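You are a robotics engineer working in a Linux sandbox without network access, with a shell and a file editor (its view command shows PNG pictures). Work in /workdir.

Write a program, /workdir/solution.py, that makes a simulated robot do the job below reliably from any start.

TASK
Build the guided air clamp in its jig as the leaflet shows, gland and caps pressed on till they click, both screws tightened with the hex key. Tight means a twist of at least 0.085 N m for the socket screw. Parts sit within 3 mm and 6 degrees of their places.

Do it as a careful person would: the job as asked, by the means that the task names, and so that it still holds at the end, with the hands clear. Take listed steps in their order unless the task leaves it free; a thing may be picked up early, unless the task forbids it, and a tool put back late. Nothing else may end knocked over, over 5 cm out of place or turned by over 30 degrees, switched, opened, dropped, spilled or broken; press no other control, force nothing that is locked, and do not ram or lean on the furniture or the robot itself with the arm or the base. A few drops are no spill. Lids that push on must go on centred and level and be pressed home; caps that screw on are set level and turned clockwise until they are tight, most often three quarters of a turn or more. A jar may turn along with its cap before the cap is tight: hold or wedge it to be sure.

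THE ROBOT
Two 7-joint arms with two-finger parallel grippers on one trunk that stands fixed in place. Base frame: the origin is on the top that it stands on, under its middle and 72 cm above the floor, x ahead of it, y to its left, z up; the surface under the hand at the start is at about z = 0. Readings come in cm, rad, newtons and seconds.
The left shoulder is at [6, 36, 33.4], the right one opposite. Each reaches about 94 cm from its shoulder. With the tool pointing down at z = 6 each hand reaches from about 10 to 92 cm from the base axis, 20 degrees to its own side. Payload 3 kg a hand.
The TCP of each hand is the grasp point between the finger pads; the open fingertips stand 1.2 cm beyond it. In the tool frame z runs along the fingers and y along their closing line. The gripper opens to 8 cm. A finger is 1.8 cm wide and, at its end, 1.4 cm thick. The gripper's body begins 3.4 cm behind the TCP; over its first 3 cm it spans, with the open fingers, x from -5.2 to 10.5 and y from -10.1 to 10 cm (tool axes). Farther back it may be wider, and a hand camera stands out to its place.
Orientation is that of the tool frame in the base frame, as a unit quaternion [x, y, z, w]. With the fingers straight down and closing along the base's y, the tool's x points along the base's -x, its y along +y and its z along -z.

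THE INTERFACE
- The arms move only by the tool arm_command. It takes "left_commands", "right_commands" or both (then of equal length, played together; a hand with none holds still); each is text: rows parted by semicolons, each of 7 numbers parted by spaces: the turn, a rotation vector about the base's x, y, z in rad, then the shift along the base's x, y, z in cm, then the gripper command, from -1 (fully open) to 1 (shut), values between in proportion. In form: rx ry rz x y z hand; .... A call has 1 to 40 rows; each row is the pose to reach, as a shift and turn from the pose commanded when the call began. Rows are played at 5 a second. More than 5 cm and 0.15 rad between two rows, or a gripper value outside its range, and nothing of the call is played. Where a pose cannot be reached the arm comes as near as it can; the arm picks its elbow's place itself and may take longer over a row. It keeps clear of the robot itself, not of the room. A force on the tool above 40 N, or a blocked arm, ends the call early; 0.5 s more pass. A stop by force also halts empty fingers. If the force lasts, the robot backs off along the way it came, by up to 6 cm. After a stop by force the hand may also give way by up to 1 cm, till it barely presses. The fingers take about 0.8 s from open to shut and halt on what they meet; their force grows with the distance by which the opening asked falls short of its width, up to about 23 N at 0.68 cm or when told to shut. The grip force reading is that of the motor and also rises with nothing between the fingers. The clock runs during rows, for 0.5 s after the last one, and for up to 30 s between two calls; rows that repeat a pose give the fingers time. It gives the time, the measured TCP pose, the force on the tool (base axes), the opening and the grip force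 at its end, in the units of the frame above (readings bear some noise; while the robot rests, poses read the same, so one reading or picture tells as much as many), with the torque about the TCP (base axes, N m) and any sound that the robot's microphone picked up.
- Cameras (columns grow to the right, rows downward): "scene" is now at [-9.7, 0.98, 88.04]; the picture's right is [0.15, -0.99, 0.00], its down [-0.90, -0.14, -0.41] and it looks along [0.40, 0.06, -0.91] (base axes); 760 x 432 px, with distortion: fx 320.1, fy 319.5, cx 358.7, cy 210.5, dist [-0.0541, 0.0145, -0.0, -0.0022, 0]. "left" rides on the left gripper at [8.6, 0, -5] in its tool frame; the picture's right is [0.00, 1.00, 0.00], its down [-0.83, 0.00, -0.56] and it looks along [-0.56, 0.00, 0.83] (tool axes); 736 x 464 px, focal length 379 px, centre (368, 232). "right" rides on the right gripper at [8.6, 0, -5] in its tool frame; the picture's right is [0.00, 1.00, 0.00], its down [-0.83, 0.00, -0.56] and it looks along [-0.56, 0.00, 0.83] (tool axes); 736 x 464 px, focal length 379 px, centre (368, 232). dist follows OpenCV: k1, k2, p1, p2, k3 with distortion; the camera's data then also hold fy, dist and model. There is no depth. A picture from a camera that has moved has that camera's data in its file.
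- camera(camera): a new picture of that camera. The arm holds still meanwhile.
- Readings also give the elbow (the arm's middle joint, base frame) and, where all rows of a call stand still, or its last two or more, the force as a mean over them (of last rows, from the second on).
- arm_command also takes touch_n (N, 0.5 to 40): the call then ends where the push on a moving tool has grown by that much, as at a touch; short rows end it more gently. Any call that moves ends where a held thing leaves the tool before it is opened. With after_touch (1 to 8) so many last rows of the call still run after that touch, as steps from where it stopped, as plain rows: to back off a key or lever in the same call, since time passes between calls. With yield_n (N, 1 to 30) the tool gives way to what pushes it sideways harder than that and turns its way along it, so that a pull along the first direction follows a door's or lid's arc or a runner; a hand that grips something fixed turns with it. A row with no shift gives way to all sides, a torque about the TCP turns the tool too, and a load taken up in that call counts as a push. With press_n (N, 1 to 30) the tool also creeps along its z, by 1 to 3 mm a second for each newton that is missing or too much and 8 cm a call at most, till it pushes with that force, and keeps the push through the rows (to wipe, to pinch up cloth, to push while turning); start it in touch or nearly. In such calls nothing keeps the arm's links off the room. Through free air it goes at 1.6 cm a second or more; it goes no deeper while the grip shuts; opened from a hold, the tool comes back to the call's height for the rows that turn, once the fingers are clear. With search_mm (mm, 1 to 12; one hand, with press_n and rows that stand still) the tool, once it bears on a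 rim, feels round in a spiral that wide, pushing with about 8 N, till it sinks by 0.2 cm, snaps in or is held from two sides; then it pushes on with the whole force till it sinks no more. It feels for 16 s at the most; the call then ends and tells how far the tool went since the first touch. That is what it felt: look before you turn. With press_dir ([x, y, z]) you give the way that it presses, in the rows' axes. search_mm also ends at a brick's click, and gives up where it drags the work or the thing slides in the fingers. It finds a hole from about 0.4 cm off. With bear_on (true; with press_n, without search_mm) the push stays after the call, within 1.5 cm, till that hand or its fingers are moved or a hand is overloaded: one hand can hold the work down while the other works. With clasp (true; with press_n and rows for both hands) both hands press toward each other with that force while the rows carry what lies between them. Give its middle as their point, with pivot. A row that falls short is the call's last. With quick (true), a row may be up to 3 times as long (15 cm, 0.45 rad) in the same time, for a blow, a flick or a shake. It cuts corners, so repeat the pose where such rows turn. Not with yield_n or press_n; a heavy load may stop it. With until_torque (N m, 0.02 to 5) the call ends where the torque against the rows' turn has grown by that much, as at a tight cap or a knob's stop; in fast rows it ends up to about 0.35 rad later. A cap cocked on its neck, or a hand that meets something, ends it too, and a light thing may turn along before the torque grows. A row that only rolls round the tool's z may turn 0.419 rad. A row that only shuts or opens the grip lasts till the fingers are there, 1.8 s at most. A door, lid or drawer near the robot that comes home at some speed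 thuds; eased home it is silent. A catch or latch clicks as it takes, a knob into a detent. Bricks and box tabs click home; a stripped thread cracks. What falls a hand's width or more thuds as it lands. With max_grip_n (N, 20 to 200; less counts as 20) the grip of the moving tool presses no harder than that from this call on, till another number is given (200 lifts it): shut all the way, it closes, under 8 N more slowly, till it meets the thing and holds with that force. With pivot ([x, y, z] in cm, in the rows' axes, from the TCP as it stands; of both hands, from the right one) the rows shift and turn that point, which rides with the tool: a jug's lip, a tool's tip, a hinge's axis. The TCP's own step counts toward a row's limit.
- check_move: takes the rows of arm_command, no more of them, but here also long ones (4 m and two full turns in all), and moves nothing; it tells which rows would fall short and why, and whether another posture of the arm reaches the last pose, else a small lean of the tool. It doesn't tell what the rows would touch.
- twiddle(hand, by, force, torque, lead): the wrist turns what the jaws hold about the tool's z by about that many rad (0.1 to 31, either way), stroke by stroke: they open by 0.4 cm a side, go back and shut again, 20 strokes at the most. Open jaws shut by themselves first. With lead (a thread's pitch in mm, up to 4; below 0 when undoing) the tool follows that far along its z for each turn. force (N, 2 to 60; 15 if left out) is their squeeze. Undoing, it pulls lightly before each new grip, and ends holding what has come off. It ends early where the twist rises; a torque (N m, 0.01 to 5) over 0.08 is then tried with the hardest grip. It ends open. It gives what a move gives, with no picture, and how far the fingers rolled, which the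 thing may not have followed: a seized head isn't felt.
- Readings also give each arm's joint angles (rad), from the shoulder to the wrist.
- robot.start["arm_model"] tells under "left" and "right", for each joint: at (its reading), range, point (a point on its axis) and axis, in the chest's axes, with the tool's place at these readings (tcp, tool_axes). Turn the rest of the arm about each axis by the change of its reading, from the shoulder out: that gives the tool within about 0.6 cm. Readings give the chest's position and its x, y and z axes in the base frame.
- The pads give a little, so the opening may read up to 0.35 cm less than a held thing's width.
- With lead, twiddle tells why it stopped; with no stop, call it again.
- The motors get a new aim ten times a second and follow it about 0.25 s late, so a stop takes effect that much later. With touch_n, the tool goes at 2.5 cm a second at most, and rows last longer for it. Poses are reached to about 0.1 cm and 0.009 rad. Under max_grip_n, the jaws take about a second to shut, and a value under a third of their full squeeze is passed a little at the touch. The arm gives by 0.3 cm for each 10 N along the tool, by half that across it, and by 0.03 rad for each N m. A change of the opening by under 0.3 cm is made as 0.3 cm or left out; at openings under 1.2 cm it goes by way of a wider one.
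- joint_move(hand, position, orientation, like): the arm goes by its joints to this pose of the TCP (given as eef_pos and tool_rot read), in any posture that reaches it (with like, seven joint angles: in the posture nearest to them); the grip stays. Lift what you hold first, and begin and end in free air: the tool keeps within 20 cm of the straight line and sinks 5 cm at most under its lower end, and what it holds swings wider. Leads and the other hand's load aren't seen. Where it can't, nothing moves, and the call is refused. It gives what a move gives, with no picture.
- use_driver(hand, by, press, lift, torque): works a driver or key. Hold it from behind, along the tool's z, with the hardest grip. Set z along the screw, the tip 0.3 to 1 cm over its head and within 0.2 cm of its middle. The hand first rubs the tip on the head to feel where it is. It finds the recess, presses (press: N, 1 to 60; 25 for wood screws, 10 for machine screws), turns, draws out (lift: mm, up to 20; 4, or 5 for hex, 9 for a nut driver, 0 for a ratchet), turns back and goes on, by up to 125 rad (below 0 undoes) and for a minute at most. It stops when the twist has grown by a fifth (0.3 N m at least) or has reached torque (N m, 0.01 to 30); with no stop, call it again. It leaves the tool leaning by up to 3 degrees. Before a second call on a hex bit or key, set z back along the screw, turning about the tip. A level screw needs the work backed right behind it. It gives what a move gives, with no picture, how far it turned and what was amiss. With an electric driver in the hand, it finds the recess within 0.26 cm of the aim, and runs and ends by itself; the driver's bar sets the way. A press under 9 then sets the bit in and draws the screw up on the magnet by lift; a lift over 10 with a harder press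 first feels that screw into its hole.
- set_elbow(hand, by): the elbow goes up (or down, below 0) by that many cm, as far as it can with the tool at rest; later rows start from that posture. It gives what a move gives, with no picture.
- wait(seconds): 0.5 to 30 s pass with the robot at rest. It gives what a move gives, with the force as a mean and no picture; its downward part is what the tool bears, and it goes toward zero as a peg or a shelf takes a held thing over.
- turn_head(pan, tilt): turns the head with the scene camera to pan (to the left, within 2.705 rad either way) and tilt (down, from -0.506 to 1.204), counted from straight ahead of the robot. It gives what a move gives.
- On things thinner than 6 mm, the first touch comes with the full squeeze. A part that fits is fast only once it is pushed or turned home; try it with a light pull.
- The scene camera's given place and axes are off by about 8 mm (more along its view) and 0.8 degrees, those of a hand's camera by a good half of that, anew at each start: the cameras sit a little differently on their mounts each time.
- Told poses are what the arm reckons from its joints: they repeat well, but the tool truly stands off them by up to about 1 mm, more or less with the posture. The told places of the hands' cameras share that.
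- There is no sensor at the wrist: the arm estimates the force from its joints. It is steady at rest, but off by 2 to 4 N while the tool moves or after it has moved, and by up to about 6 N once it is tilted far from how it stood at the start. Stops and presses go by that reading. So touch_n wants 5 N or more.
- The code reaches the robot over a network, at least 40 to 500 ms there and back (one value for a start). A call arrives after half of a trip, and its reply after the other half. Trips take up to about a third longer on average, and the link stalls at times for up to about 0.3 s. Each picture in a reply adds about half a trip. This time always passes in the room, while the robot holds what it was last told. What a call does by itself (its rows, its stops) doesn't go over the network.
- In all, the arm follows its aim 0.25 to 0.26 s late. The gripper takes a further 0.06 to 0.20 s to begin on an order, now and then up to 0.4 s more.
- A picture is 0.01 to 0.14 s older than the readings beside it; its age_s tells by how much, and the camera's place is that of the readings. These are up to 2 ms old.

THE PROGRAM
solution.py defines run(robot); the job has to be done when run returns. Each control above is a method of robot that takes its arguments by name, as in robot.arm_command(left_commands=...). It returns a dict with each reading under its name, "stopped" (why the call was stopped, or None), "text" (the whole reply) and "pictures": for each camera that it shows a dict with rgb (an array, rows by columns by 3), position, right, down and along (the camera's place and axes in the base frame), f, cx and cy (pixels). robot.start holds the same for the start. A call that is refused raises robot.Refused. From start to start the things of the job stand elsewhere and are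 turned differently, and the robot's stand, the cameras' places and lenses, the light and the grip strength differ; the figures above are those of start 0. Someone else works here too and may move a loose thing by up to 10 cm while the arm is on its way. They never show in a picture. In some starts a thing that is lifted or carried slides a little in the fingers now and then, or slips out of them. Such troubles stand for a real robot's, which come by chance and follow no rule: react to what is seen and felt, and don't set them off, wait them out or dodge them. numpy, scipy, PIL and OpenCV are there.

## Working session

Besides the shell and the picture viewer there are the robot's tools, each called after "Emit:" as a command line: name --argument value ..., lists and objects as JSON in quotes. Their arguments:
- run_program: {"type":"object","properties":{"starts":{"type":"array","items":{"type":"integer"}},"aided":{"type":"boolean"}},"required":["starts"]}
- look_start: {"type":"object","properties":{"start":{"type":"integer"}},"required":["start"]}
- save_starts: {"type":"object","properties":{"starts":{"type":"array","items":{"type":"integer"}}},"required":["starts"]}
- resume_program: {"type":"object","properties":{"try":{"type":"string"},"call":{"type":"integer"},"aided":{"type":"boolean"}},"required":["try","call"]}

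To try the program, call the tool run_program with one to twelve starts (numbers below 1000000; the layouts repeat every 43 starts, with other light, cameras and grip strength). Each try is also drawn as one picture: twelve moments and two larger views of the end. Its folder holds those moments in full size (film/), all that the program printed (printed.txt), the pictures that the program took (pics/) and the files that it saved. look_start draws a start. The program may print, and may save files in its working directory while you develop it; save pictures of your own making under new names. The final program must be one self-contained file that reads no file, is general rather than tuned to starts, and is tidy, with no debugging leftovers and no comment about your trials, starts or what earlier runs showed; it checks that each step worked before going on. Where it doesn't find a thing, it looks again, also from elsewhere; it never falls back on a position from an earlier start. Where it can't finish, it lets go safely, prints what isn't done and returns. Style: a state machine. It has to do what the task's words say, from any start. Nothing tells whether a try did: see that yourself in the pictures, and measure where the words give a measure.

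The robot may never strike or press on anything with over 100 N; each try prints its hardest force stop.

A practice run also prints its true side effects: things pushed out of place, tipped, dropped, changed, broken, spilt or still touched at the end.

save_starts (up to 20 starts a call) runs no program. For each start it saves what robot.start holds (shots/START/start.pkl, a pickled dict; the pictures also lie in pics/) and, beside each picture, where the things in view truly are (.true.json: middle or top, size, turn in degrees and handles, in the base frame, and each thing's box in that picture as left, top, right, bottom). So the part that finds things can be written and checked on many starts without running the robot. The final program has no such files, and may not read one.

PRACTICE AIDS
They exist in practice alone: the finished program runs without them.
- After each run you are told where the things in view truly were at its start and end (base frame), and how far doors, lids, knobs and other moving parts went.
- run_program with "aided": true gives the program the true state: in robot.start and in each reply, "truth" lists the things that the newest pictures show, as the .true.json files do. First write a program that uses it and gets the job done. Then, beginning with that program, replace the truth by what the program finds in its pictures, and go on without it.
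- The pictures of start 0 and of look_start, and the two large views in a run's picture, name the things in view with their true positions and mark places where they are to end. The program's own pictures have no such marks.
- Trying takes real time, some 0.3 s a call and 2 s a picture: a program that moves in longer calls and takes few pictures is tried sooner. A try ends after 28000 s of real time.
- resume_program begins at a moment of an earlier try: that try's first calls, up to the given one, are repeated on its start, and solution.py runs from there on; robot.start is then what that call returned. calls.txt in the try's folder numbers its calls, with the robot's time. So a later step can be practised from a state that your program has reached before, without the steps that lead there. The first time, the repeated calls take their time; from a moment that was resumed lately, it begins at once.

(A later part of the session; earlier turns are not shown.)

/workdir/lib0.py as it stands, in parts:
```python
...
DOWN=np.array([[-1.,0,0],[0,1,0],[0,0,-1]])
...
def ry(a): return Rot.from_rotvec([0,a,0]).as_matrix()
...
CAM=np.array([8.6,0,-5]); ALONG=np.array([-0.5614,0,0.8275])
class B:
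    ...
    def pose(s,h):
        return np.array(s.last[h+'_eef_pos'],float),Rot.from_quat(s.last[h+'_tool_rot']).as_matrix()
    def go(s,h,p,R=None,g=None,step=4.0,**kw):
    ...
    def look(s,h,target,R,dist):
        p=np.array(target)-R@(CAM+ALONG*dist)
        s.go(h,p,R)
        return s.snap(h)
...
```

Emit:
run_program --starts '[0]' --aided true

```text
start 0: the program ran to its end; ended at 21 s after 21 calls; force stops 0; side effects: none; picture: runs/005_start0/film.png
truly, at the start (base frame, cm): cylinder body middle [36.3, 27.3, 3.0], turned -110.0 degrees; piston middle [24.3, 21.7, 5.2], turned -67.0 degrees; bumper ring middle [32.4, 8.2, 0.5], turned -1.0 degrees; guide bush middle [36.1, 42.3, 1.3], turned -168.0 degrees; guide rod middle [44.0, 25.5, 5.6], turned -90.0 degrees; guide bush middle [32.0, 18.4, 1.3], turned -167.0 degrees; guide rod middle [44.0, 19.5, 5.6], turned -90.0 degrees; push plate middle [20.2, 5.0, 0.6], turned -160.0 degrees; seal plate middle [16.3, -7.5, 0.4], turned -116.0 degrees; port block middle [29.6, -22.3, 1.5], turned -106.0 degrees; rod gland middle [21.4, 29.3, 0.9], turned 80.0 degrees; lock cap middle [34.9, -39.4, 0.8], turned -73.0 degrees; lock cap middle [13.5, -21.5, 0.8], turned 127.0 degrees; lock cap middle [27.5, -29.8, 0.8], turned 160.0 degrees; leaflet middle [61.9, 5.5, 13.3], turned -87.0 degrees; tee handle hex key middle [44.0, -27.0, 7.5], turned -90.0 degrees
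truly, at the end (base frame, cm): cylinder body middle [36.3, 27.3, 3.0], turned -110.0 degrees; piston middle [24.3, 21.7, 5.2], turned -67.0 degrees; bumper ring middle [32.4, 8.2, 0.5], turned -1.0 degrees; guide bush middle [36.1, 42.3, 1.3], turned -168.0 degrees; guide rod middle [44.0, 25.5, 5.6], turned -90.0 degrees; guide bush middle [32.0, 18.4, 1.3], turned -167.0 degrees; guide rod middle [44.0, 19.5, 5.6], turned -90.0 degrees; push plate middle [20.2, 5.0, 0.6], turned -160.0 degrees; seal plate middle [16.3, -7.5, 0.4], turned -116.0 degrees; port block middle [29.6, -22.3, 1.5], turned -106.0 degrees; rod gland middle [21.4, 29.3, 0.9], turned 80.0 degrees; lock cap middle [34.9, -39.4, 0.8], turned -73.0 degrees; lock cap middle [13.5, -21.5, 0.8], turned 127.0 degrees; lock cap middle [27.5, -29.8, 0.8], turned 160.0 degrees; socket screw middle [33.3, 12.7, 1.9], turned 156.0 degrees; socket screw middle [36.6, 8.2, 1.9], turned 146.0 degrees
8, 0.8], 'size': [1.8, 1.8, 1.5], 'yaw': 160.0, 'tilt': 0, 'foot_top_z': [0.0, 1.5]}, {'name': 'leaflet', 'centre': [61.9, 5.5, 13.3], 'size': [42.0, 19.3, 26.5], 'yaw': -87.0, 'tilt': 0, 'foot_top_z': [0.0, 26.5]}, {'name': 'tee handle hex key', 'centre': [44.0, -27.0, 7.5], 'size': [6.4, 2.0, 14.2], 'yaw': -90.0, 'tilt': 0, 'foot_top_z': [0.4, 14.6]}]
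clock: 1.7
left_eef_pos: [34.92, 40.01, 34.94]
left_tool_rot: [0.0, 1.0, -0.002, 0.002]
left_force: [-1.6, 1.5, -0.8]
left_ft_torque: [0.04, -0.05, 0.08]
left_gripper_width: 8.01
left_grasp_force: 0.1
left_joint angles: [-0.01, -0.869, -0.112, 2.763, -0.086, 1.244, -0.056]
left_elbow: [-12.8, 36.71, 60.11]
right_eef_pos: [55.82, -4.17, 34.91]
right_tool_rot: [-0.001, 1.0, 0.0, 0.0]
right_force: [-0.1, 0.0, 0.1]
right_ft_torque: [0.18, -0.14, -0.19]
right_gripper_width: 8.01
right_grasp_force: 0.1
right_joint angles: [0.478, 0.119, 0.094, 1.874, -0.012, 1.148, 0.576]
right_elbow: [16.22, -29.79, 63.78]
left joints allow a turn about the tool's z of: [4.538, -3.142]
chest position: [-0.01, -0.02, 33.42]
chest axes: [[1.0, 0.0, 0.0], [0.0, 1.0, 0.0], [0.0, 0.0, 1.0]]
head pan, tilt: [0.155, 1.152]
dict_keys(['stopped', 'text', 'clock', 'left_eef_pos', 'left_tool_rot', 'left_force', 'left_ft_torque', 'left_gripper_width', 'left_grasp_force', 'left_joint angles', 'left_elbow', 'right_eef_pos', 'right_tool_rot', 'right_force', 'right_ft_torque', 'right_gripper_width', 'right_grasp_force', 'right_joint angles', 'right_elbow', "left joints allow a turn about the tool's z of", 'chest position', 'chest axes', 'head pan, tilt', 'truth', 'pictures']) dict_keys([])
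taken
dict_keys(['stopped', 'text', 'taken', 'truth', 'pictures'])
clock: 20.9
left_eef_pos: [34.99, 39.97, 34.95]
left_tool_rot: [0.0, 1.0, 0.0, 0.0]
left_force: [-1.5, 0.5, -1.8]
left_ft_torque: [-0.01, -0.02, 0.04]
left_gripper_width: 8.01
left_grasp_force: 0.0
left_joint angles: [-0.01, -0.864, -0.108, 2.759, -0.087, 1.244, -0.054]
left_elbow: [-12.7, 36.69, 60.19]
right_eef_pos: [51.65, -7.78, 15.37]
right_tool_rot: [0.0, 0.985, 0.0, 0.174]
right_force: [1.5, 1.3, -0.3]
right_ft_torque: [0.01, 0.25, -0.19]
right_gripper_width: 8.01
right_grasp_force: 0.1
right_joint angles: [0.513, 0.197, 0.007, 2.421, -0.689, 0.276, 1.164]
right_elbow: [18.39, -28.89, 62.81]
right joints allow a turn about the tool's z of: [2.269, -5.061]
chest position: [-0.01, -0.02, 33.42]
chest axes: [[1.0, 0.0, 0.0], [0.0, 1.0, 0.0], [0.0, 0.0, 1.0]]
head pan, tilt: [0.155, 1.152]
```

```bash
cd /workdir; ls runs/005_start0 runs/005_start0/pics; cat runs/005_start0/calls.txt | cut -c1-200; python3 - <<'E'
import cv2,numpy as np
ims=[cv2.imread(f'runs/005_start0/snap{i:03d}.png')[::-1,::-1] for i in range(1,10)]
cv2.imwrite('v/a.png',np.vstack([np.hstack(ims[0:3]),np.hstack(ims[3:6][::-1]),np.hstack(ims[6:9])]))
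E
```

```text
runs/005_start0:
calls.txt
film
film.png
pics
printed.txt
snap001.pkl
snap001.png
snap002.pkl
snap002.png
snap003.pkl
snap003.png
snap004.pkl
snap004.png
snap005.pkl
snap005.png
snap006.pkl
snap006.png
snap007.pkl
snap007.png
snap008.pkl
snap008.png
snap009.pkl
snap009.png
solution.py

runs/005_start0/pics:
000_left.json
000_left.png
000_right.json
000_right.png
000_scene.json
000_scene.png
002_left.json
002_left.png
006_right.json
006_right.png
008_right.json
008_right.png
010_right.json
010_right.png
013_right.json
013_right.png
015_right.json
015_right.png
017_right.json
017_right.png
020_right.json
020_right.png
022_right.json
022_right.png
024_right.json
024_right.png
1 1.7 s arm_command
2 1.9 s camera
3 3.7 s arm_command
4 6.0 s arm_command
5 6.3 s camera
6 8.0 s arm_command
7 8.3 s camera
8 9.9 s arm_command
9 10.2 s camera
10 11.7 s arm_command
11 11.9 s camera
12 13.6 s arm_command
13 13.8 s camera
14 15.5 s arm_command
15 15.7 s camera
16 17.2 s arm_command
17 17.4 s camera
18 19.1 s arm_command
19 19.3 s camera
20 20.9 s arm_command
21 21.2 s camera
```

View /workdir/v/a.png

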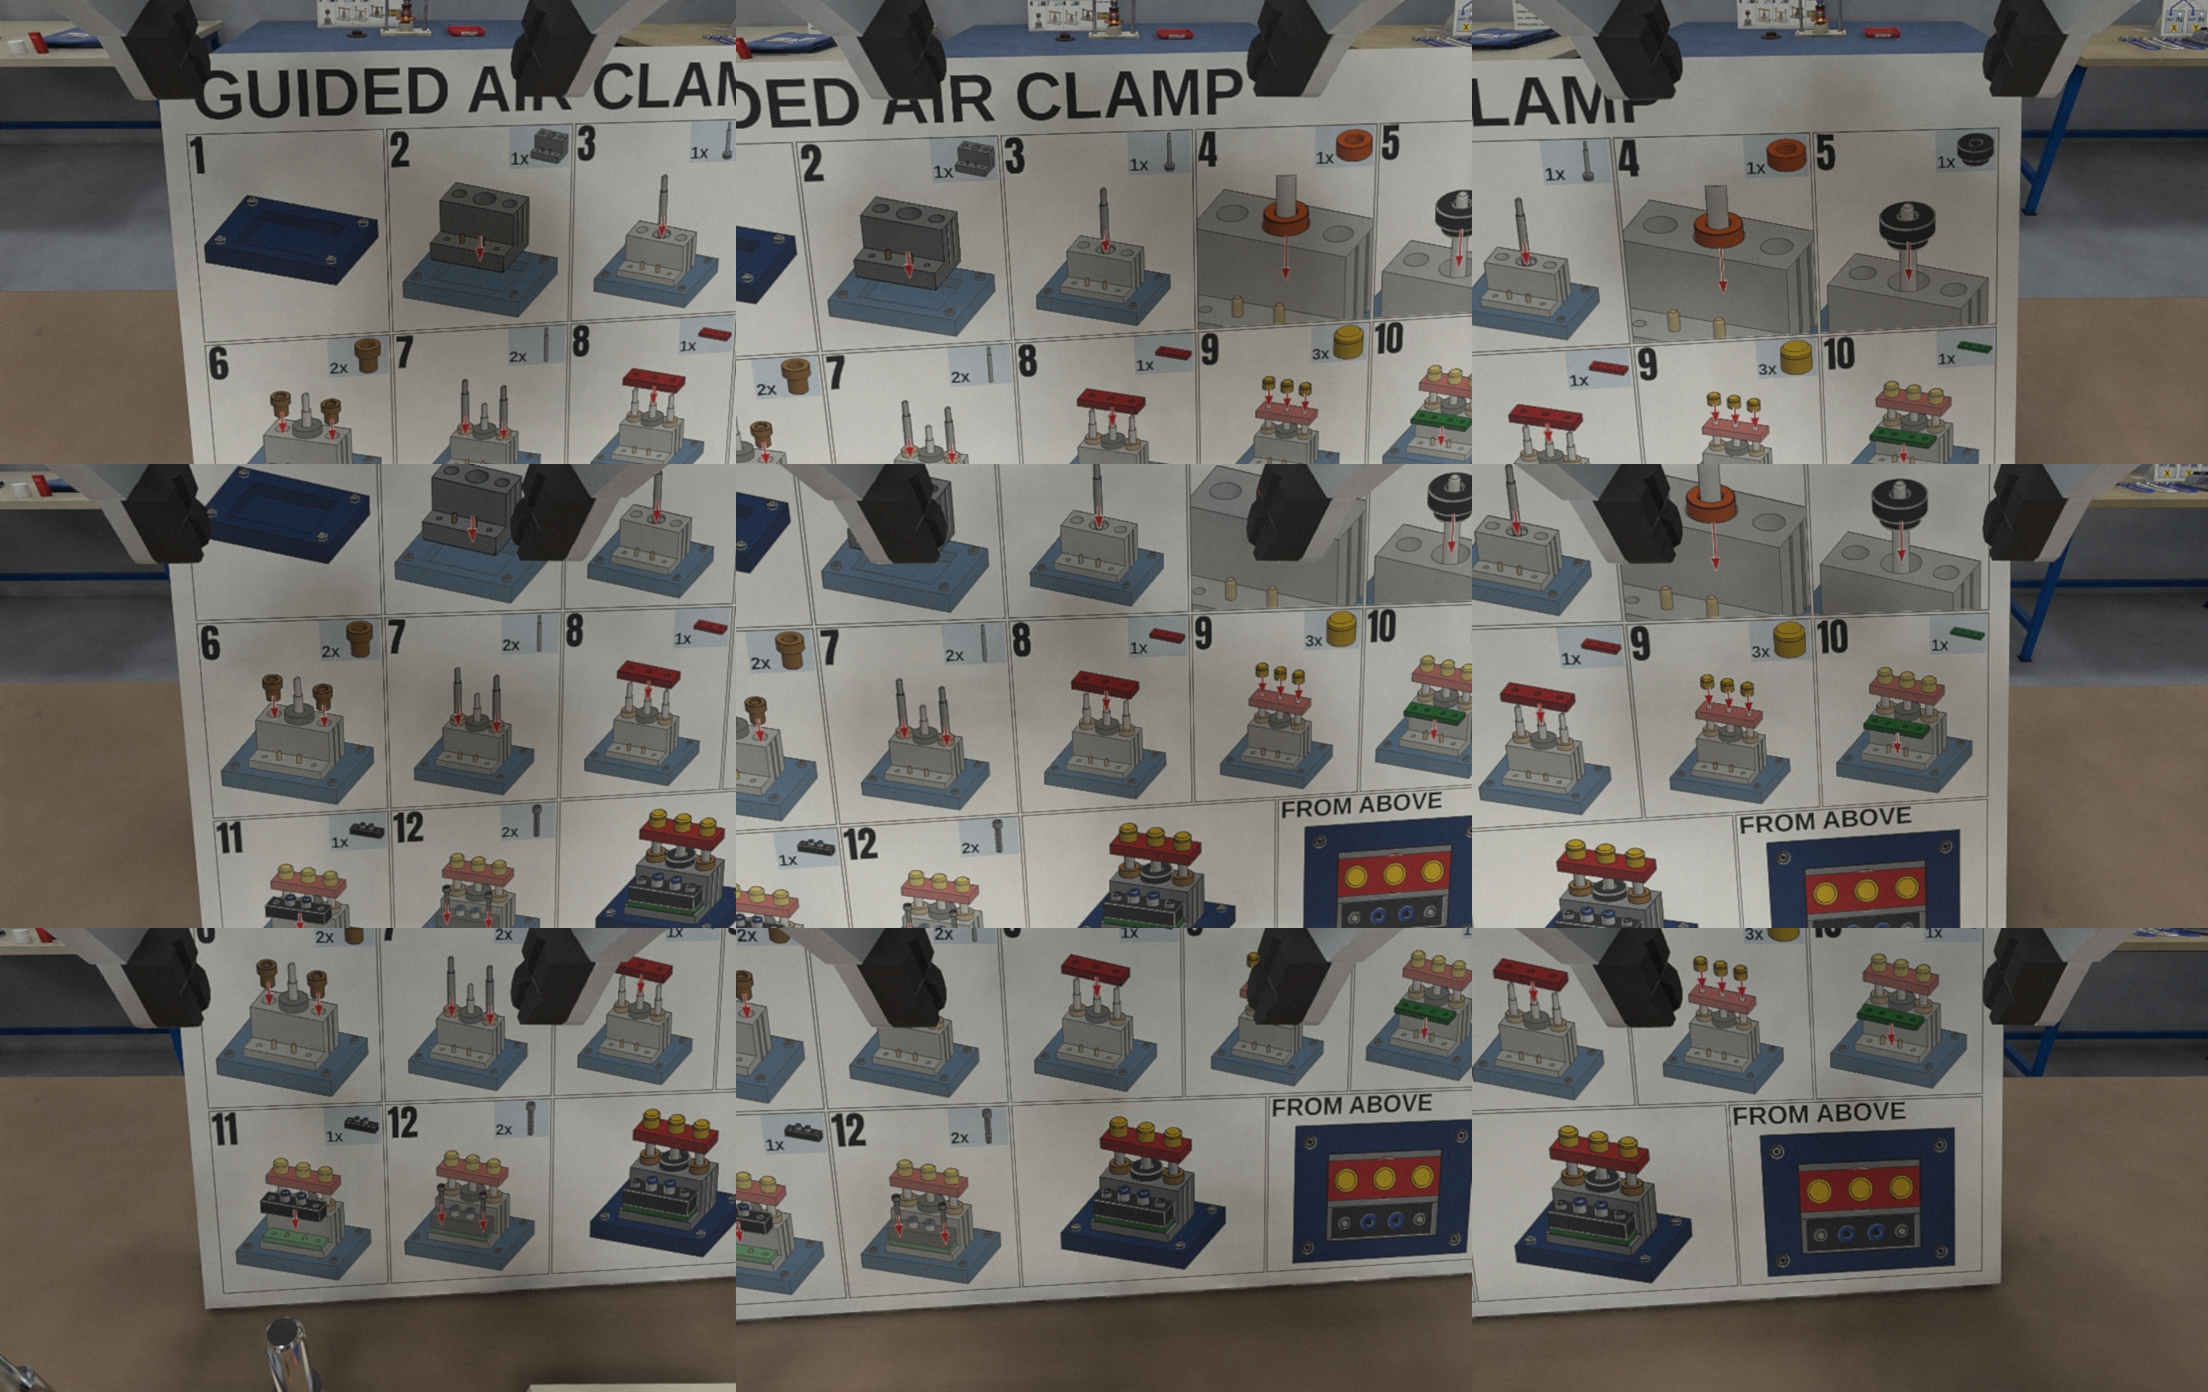

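```bash
cd /workdir; cat lib0.py > solution.py; cat >> solution.py <<'E'
def run(robot):
    b=B(robot)
    T=robot.start['truth']
    things=[(t['name'],t['centre']) for t in T]
    things+=[('jig',[32.5,0,1]),('key',[44,-27,4]),('key',[44,-27,12]),('rack',[41,-13,2]),('rack',[44,9,2])]
    b.go('left',[35,40,35],DOWN); b.go('right',[35,-40,35],DOWN)
    for h in ('left','right'):
        for n,c in things:
            if (c[1]>5)!=(h=='left'): continue
            c=np.array(c)
            p,R=b.pose(h)
            for R,dist in ((DOWN,15.5 if c[2]<3 else 21),(ry(0.5)@DOWN,17 if c[2]<3 else 21)):
                q=c-R@(CAM+ALONG*dist)
                if q[2]<12: 
                    p,_=b.pose(h); b.go(h,[p[0],p[1],max(p[2],16)]); b.go(h,[q[0],q[1],max(16,q[2])],R)
                b.look(h,c,R,dist); print(b.n,n,c,b.pose(h)[0],q.round(1))
            p,_=b.pose(h); b.go(h,[p[0],p[1],18],DOWN)
        b.go(h,[35,40 if h=='left' else -40,35],DOWN)
E
```

```text
(no output)
```

Emit:
run_program --starts '[2]' --aided true

```text
start 2: the program ran to its end; ended at 164 s after 169 calls; force stops 0; side effects: none; picture: runs/006_start2/film.png
truly, at the start (base frame, cm): cylinder body middle [29.8, 41.4, 3.0], turned -8.0 degrees; piston middle [29.6, 24.4, 5.2], turned -62.0 degrees; bumper ring middle [32.5, 30.0, 0.5], turned -27.0 degrees; guide bush middle [35.0, -12.9, 1.3], turned -46.0 degrees; guide rod middle [44.0, 25.5, 5.6], turned -90.0 degrees; guide bush middle [31.5, 0.4, 2.1], turned -21.0 degrees; guide rod middle [44.0, 19.5, 5.6], turned -90.0 degrees; push plate middle [21.4, 2.9, 0.6], turned 32.0 degrees; seal plate middle [23.0, -16.0, 0.4], turned -150.0 degrees; port block middle [21.9, -30.4, 1.5], turned 160.0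 degrees; rod gland middle [15.5, 12.6, 0.9], turned -36.0 degrees; lock cap middle [32.0, -39.0, 0.8], turned -126.0 degrees; lock cap middle [29.2, 11.5, 0.8], turned -133.0 degrees; lock cap middle [36.7, 14.3, 0.8], turned 118.0 degrees; socket screw middle [32.7, -32.3, 1.9], turned -148.0 degrees; socket screw middle [32.1, -24.2, 1.9], turned 176.0 degrees
truly, at the end (base frame, cm): piston middle [29.6, 24.4, 5.2], turned -62.0 degrees; bumper ring middle [32.5, 30.0, 0.5], turned -27.0 degrees; guide bush middle [35.0, -12.9, 1.3], turned -46.0 degrees; guide rod middle [44.0, 25.5, 5.6], turned -90.0 degrees; guide bush middle [31.5, 0.4, 2.1], turned -21.0 degrees; guide rod middle [44.0, 19.5, 5.6], turned -90.0 degrees; push plate middle [21.4, 2.9, 0.6], turned 32.0 degrees; seal plate middle [23.0, -16.0, 0.4], turned -150.0 degrees; port block middle [21.9, -30.4, 1.5], turned 160.0 degrees; rod gland middle [15.5, 12.6, 0.9], turned -36.0 degrees; lock cap middle [32.0, -39.0, 0.8], turned -126.0 degrees; lock cap middle [29.2, 11.5, 0.8], turned -133.0 degrees; lock cap middle [36.7, 14.3, 0.8], turned 118.0 degrees; socket screw middle [32.7, -32.3, 1.9], turned -148.0 degrees; socket screw middle [32.1, -24.2, 1.9], turned 176.0 degrees; tee handle hex key middle [44.0, -27.0, 7.5], turned -114.0 degrees
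8.9]
7 guide rod [44.  25.5  5.6] [40.87 25.52 17.85] [40.8 25.5 18. ]
8 guide rod [44.  25.5  5.6] [47.06 25.54 18.03] [47.1 25.5 18. ]
9 guide rod [44.  19.5  5.6] [40.77 19.54 17.96] [40.8 19.5 18. ]
10 guide rod [44.  19.5  5.6] [47.16 19.46 17.98] [47.1 19.5 18. ]
11 rod gland [15.5 12.6  0.9] [16.28 12.54 14.85] [15.4 12.6  8.7]
12 rod gland [15.5 12.6  0.9] [19.   12.57  9.27] [19.  12.6  9.3]
13 lock cap [29.2 11.5  0.8] [29.1  11.49  8.66] [29.1 11.5  8.6]
14 lock cap [29.2 11.5  0.8] [32.76 11.44  9.25] [32.7 11.5  9.2]
15 lock cap [36.7 14.3  0.8] [36.58 14.24  8.63] [36.6 14.3  8.6]
16 lock cap [36.7 14.3  0.8] [40.16 14.19  9.12] [40.2 14.3  9.2]
17 rack [44  9  2] [43.92  9.02  9.83] [43.9  9.   9.8]
18 rack [44  9  2] [47.54  9.02 10.34] [47.5  9.  10.4]
19 guide bush [ 35.  -12.9   1.3] [ 34.93 -12.94   9.13] [ 34.9 -12.9   9.1]
20 guide bush [ 35.  -12.9   1.3] [ 38.51 -12.88   9.76] [ 38.5 -12.9   9.7]
21 guide bush [31.5  0.4  2.1] [31.44  0.38  9.9 ] [31.4  0.4  9.9]
22 guide bush [31.5  0.4  2.1] [35.05  0.46 10.59] [35.   0.4 10.5]
23 push plate [21.4  2.9  0.6] [21.29  2.92  8.47] [21.3  2.9  8.4]
24 push plate [21.4  2.9  0.6] [24.84  2.93  9.09] [24.9  2.9  9. ]
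25 seal plate [ 23.  -16.    0.4] [ 22.95 -16.03   8.27] [ 22.9 -16.    8.2]
26 seal plate [ 23.  -16.    0.4] [ 26.53 -16.09   8.82] [ 26.5 -16.    8.8]
27 port block [ 21.9 -30.4   1.5] [ 25.36 -19.92  17.49] [ 21.8 -30.4   9.3]
28 port block [ 21.9 -30.4   1.5] [ 25.49 -30.38   9.92] [ 25.4 -30.4   9.9]
29 lock cap [ 32.  -39.    0.8] [ 26.19 -31.41  15.92] [ 31.9 -39.    8.6]
30 lock cap [ 32.  -39.    0.8] [ 26.2  -31.42  16.  ] [ 35.5 -39.    9.2]
31 socket screw [ 32.7 -32.3   1.9] [ 26.59 -31.49  16.13] [ 32.6 -32.3   9.7]
32 socket screw [ 32.7 -32.3   1.9] [ 26.59 -31.48  16.13] [ 36.2 -32.3  10.3]
33 socket screw [ 32.1 -24.2   1.9] [ 31.95 -24.24   9.78] [ 32.  -24.2   9.7]
34 socket screw [ 32.1 -24.2   1.9] [ 35.54 -24.19  10.39] [ 35.6 -24.2  10.3]
35 jig [32.5  0.   1. ] [32.46 -0.08  8.81] [32.4  0.   8.8]
36 jig [32.5  0.   1. ] [ 3.61e+01 -2.00e-02  9.44e+00] [36.   0.   9.4]
37 key [ 44 -27   4] [ 40.79 -27.01  16.38] [ 40.8 -27.   16.4]
38 key [ 44 -27   4] [ 47.13 -26.94  16.43] [ 47.1 -27.   16.4]
39 key [ 44 -27  12] [ 40.84 -27.01  24.47] [ 40.8 -27.   24.4]
40 key [ 44 -27  12] [ 47.13 -26.99  24.37] [ 47.1 -27.   24.4]
41 rack [ 41 -13   2] [ 40.92 -13.14   9.84] [ 40.9 -13.    9.8]
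42 rack [ 41 -13   2] [ 44.57 -12.97  10.42] [ 44.5 -13.   10.4]
```

```bash
cd /workdir; head -c 1500 runs/006_start2/printed.txt; cat > mont.py <<'E'
import cv2,numpy as np,sys
def mont(ims,cols,out,labels=None):
    h=max(i.shape[0] for i in ims); w=max(i.shape[1] for i in ims)
    rows=(len(ims)+cols-1)//cols
    M=np.zeros((rows*h,cols*w,3),np.uint8)
    for k,i in enumerate(ims):
        r,c=divmod(k,cols); M[r*h:r*h+i.shape[0],c*w:c*w+i.shape[1]]=i
        if labels: cv2.putText(M,str(labels[k]),(c*w+3,r*h+14),0,0.5,(0,255,255),1)
    cv2.imwrite(out,M)
E
python3 - <<'E'
from mont import *
L=[1,2,3,4,5,6,7,8,9,10,11,12]
mont([cv2.imread(f'runs/006_start2/snap{i:03d}.png')[::-1,::-1] for i in L],3,'v/a.png',L)
E
```

```text
1 cylinder body [29.8 41.4  3. ] [29.61 40.86 22.28] [26.6 41.4 15.4]
2 cylinder body [29.8 41.4  3. ] [32.95 41.47 15.46] [32.9 41.4 15.4]
3 piston [29.6 24.4  5.2] [32.41 40.2  17.98] [26.4 24.4 17.6]
4 piston [29.6 24.4  5.2] [32.72 24.3  17.58] [32.7 24.4 17.6]
5 bumper ring [32.5 30.   0.5] [32.46 29.42 16.19] [32.4 30.   8.3]
6 bumper ring [32.5 30.   0.5] [36.   29.99  8.87] [36.  30.   8.9]
7 guide rod [44.  25.5  5.6] [40.87 25.52 17.85] [40.8 25.5 18. ]
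8 guide rod [44.  25.5  5.6] [47.06 25.54 18.03] [47.1 25.5 18. ]
9 guide rod [44.  19.5  5.6] [40.77 19.54 17.96] [40.8 19.5 18. ]
10 guide rod [44.  19.5  5.6] [47.16 19.46 17.98] [47.1 19.5 18. ]
11 rod gland [15.5 12.6  0.9] [16.28 12.54 14.85] [15.4 12.6  8.7]
12 rod gland [15.5 12.6  0.9] [19.   12.57  9.27] [19.  12.6  9.3]
13 lock cap [29.2 11.5  0.8] [29.1  11.49  8.66] [29.1 11.5  8.6]
14 lock cap [29.2 11.5  0.8] [32.76 11.44  9.25] [32.7 11.5  9.2]
15 lock cap [36.7 14.3  0.8] [36.58 14.24  8.63] [36.6 14.3  8.6]
16 lock cap [36.7 14.3  0.8] [40.16 14.19  9.12] [40.2 14.3  9.2]
17 rack [44  9  2] [43.92  9.02  9.83] [43.9  9.   9.8]
18 rack [44  9  2] [47.54  9.02 10.34] [47.5  9.  10.4]
19 guide bush [ 35.  -12.9   1.3] [ 34.93 -12.94   9.13] [ 34.9 -12.9   9.1]
20 guide bush [ 35.  -12.9   1.3] [ 38.51 -12.88   9.76] [ 38.5 -12.9   9.7]
21 guide bush [31.5  0.4  2.1] [31.44  0.38  9.9 ] [31.4  0.4  9.9]
22 guide bush [31.5  0.4  2.1] [35.05  0.46 10.59] [35.   0.4 10.5]
23 push plate [21.4  2.9  0.6] [2
```

View /workdir/v/a.png

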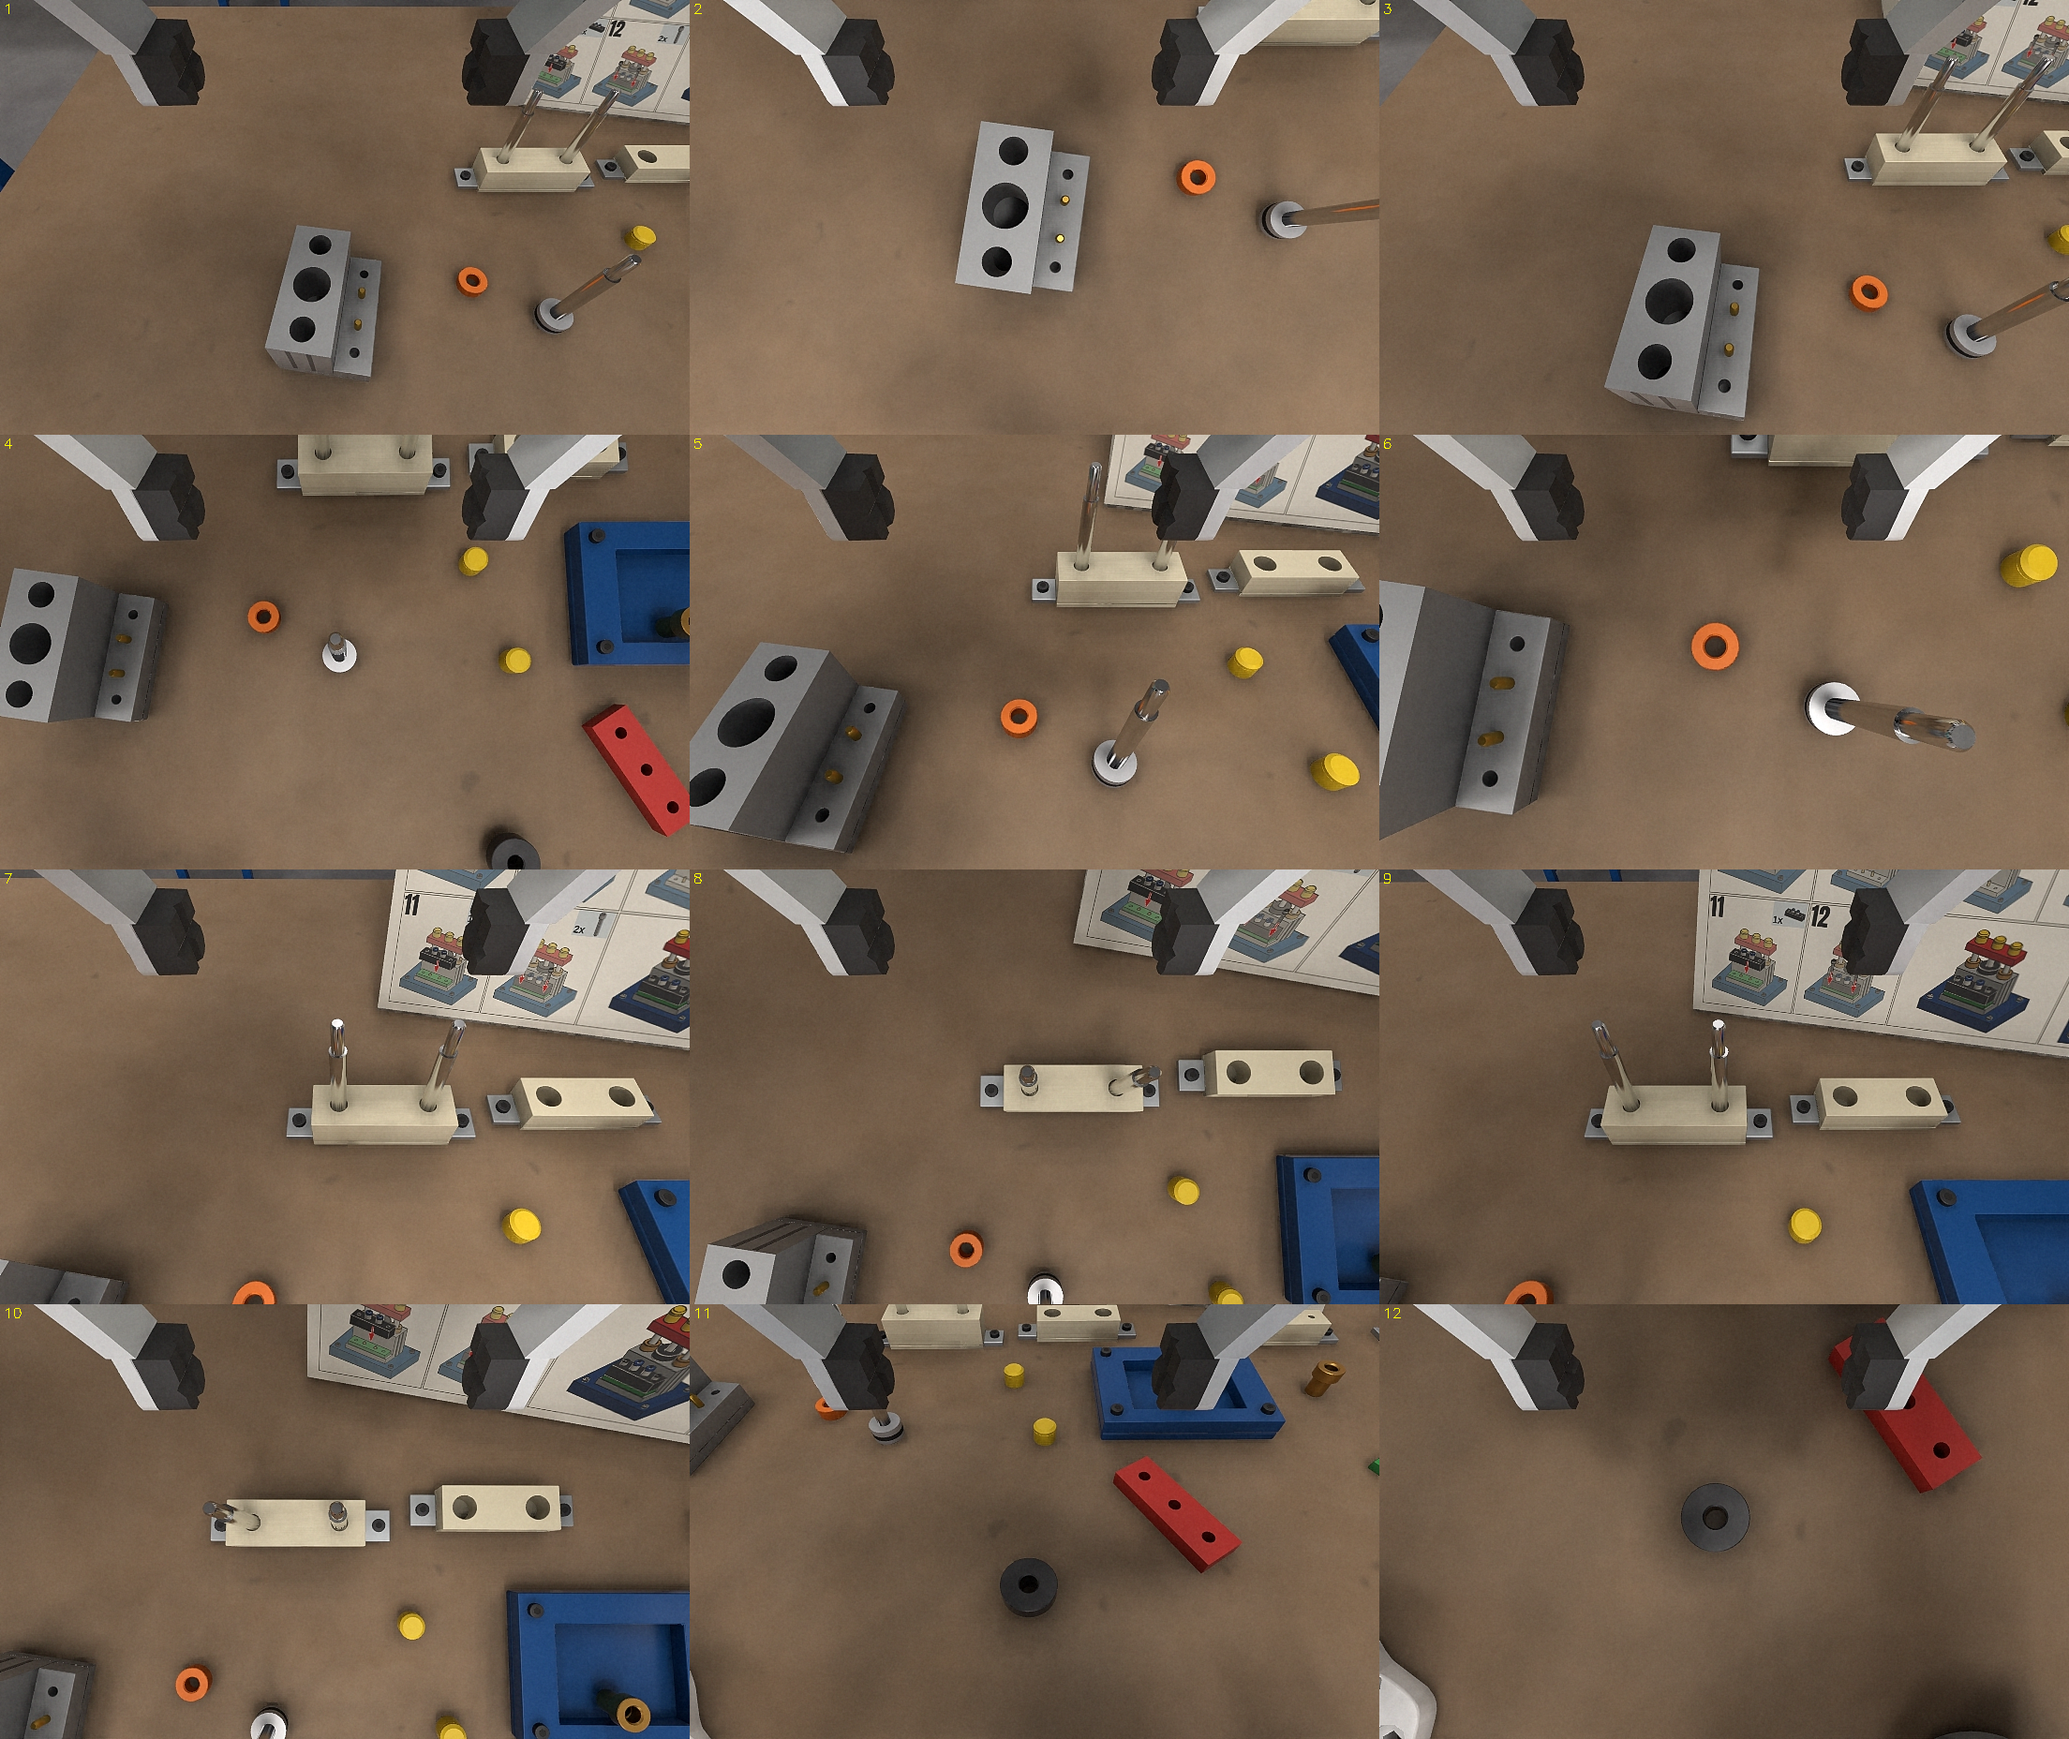

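```bash
cd /workdir; python3 - <<'E'
from mont import *
L=[19,21,24,26,28,31,33,34,35,36,37,39]
mont([cv2.imread(f'runs/006_start2/snap{i:03d}.png')[::-1,::-1] for i in L],3,'v/a.png',L)
E
```

```text
(no output)
```

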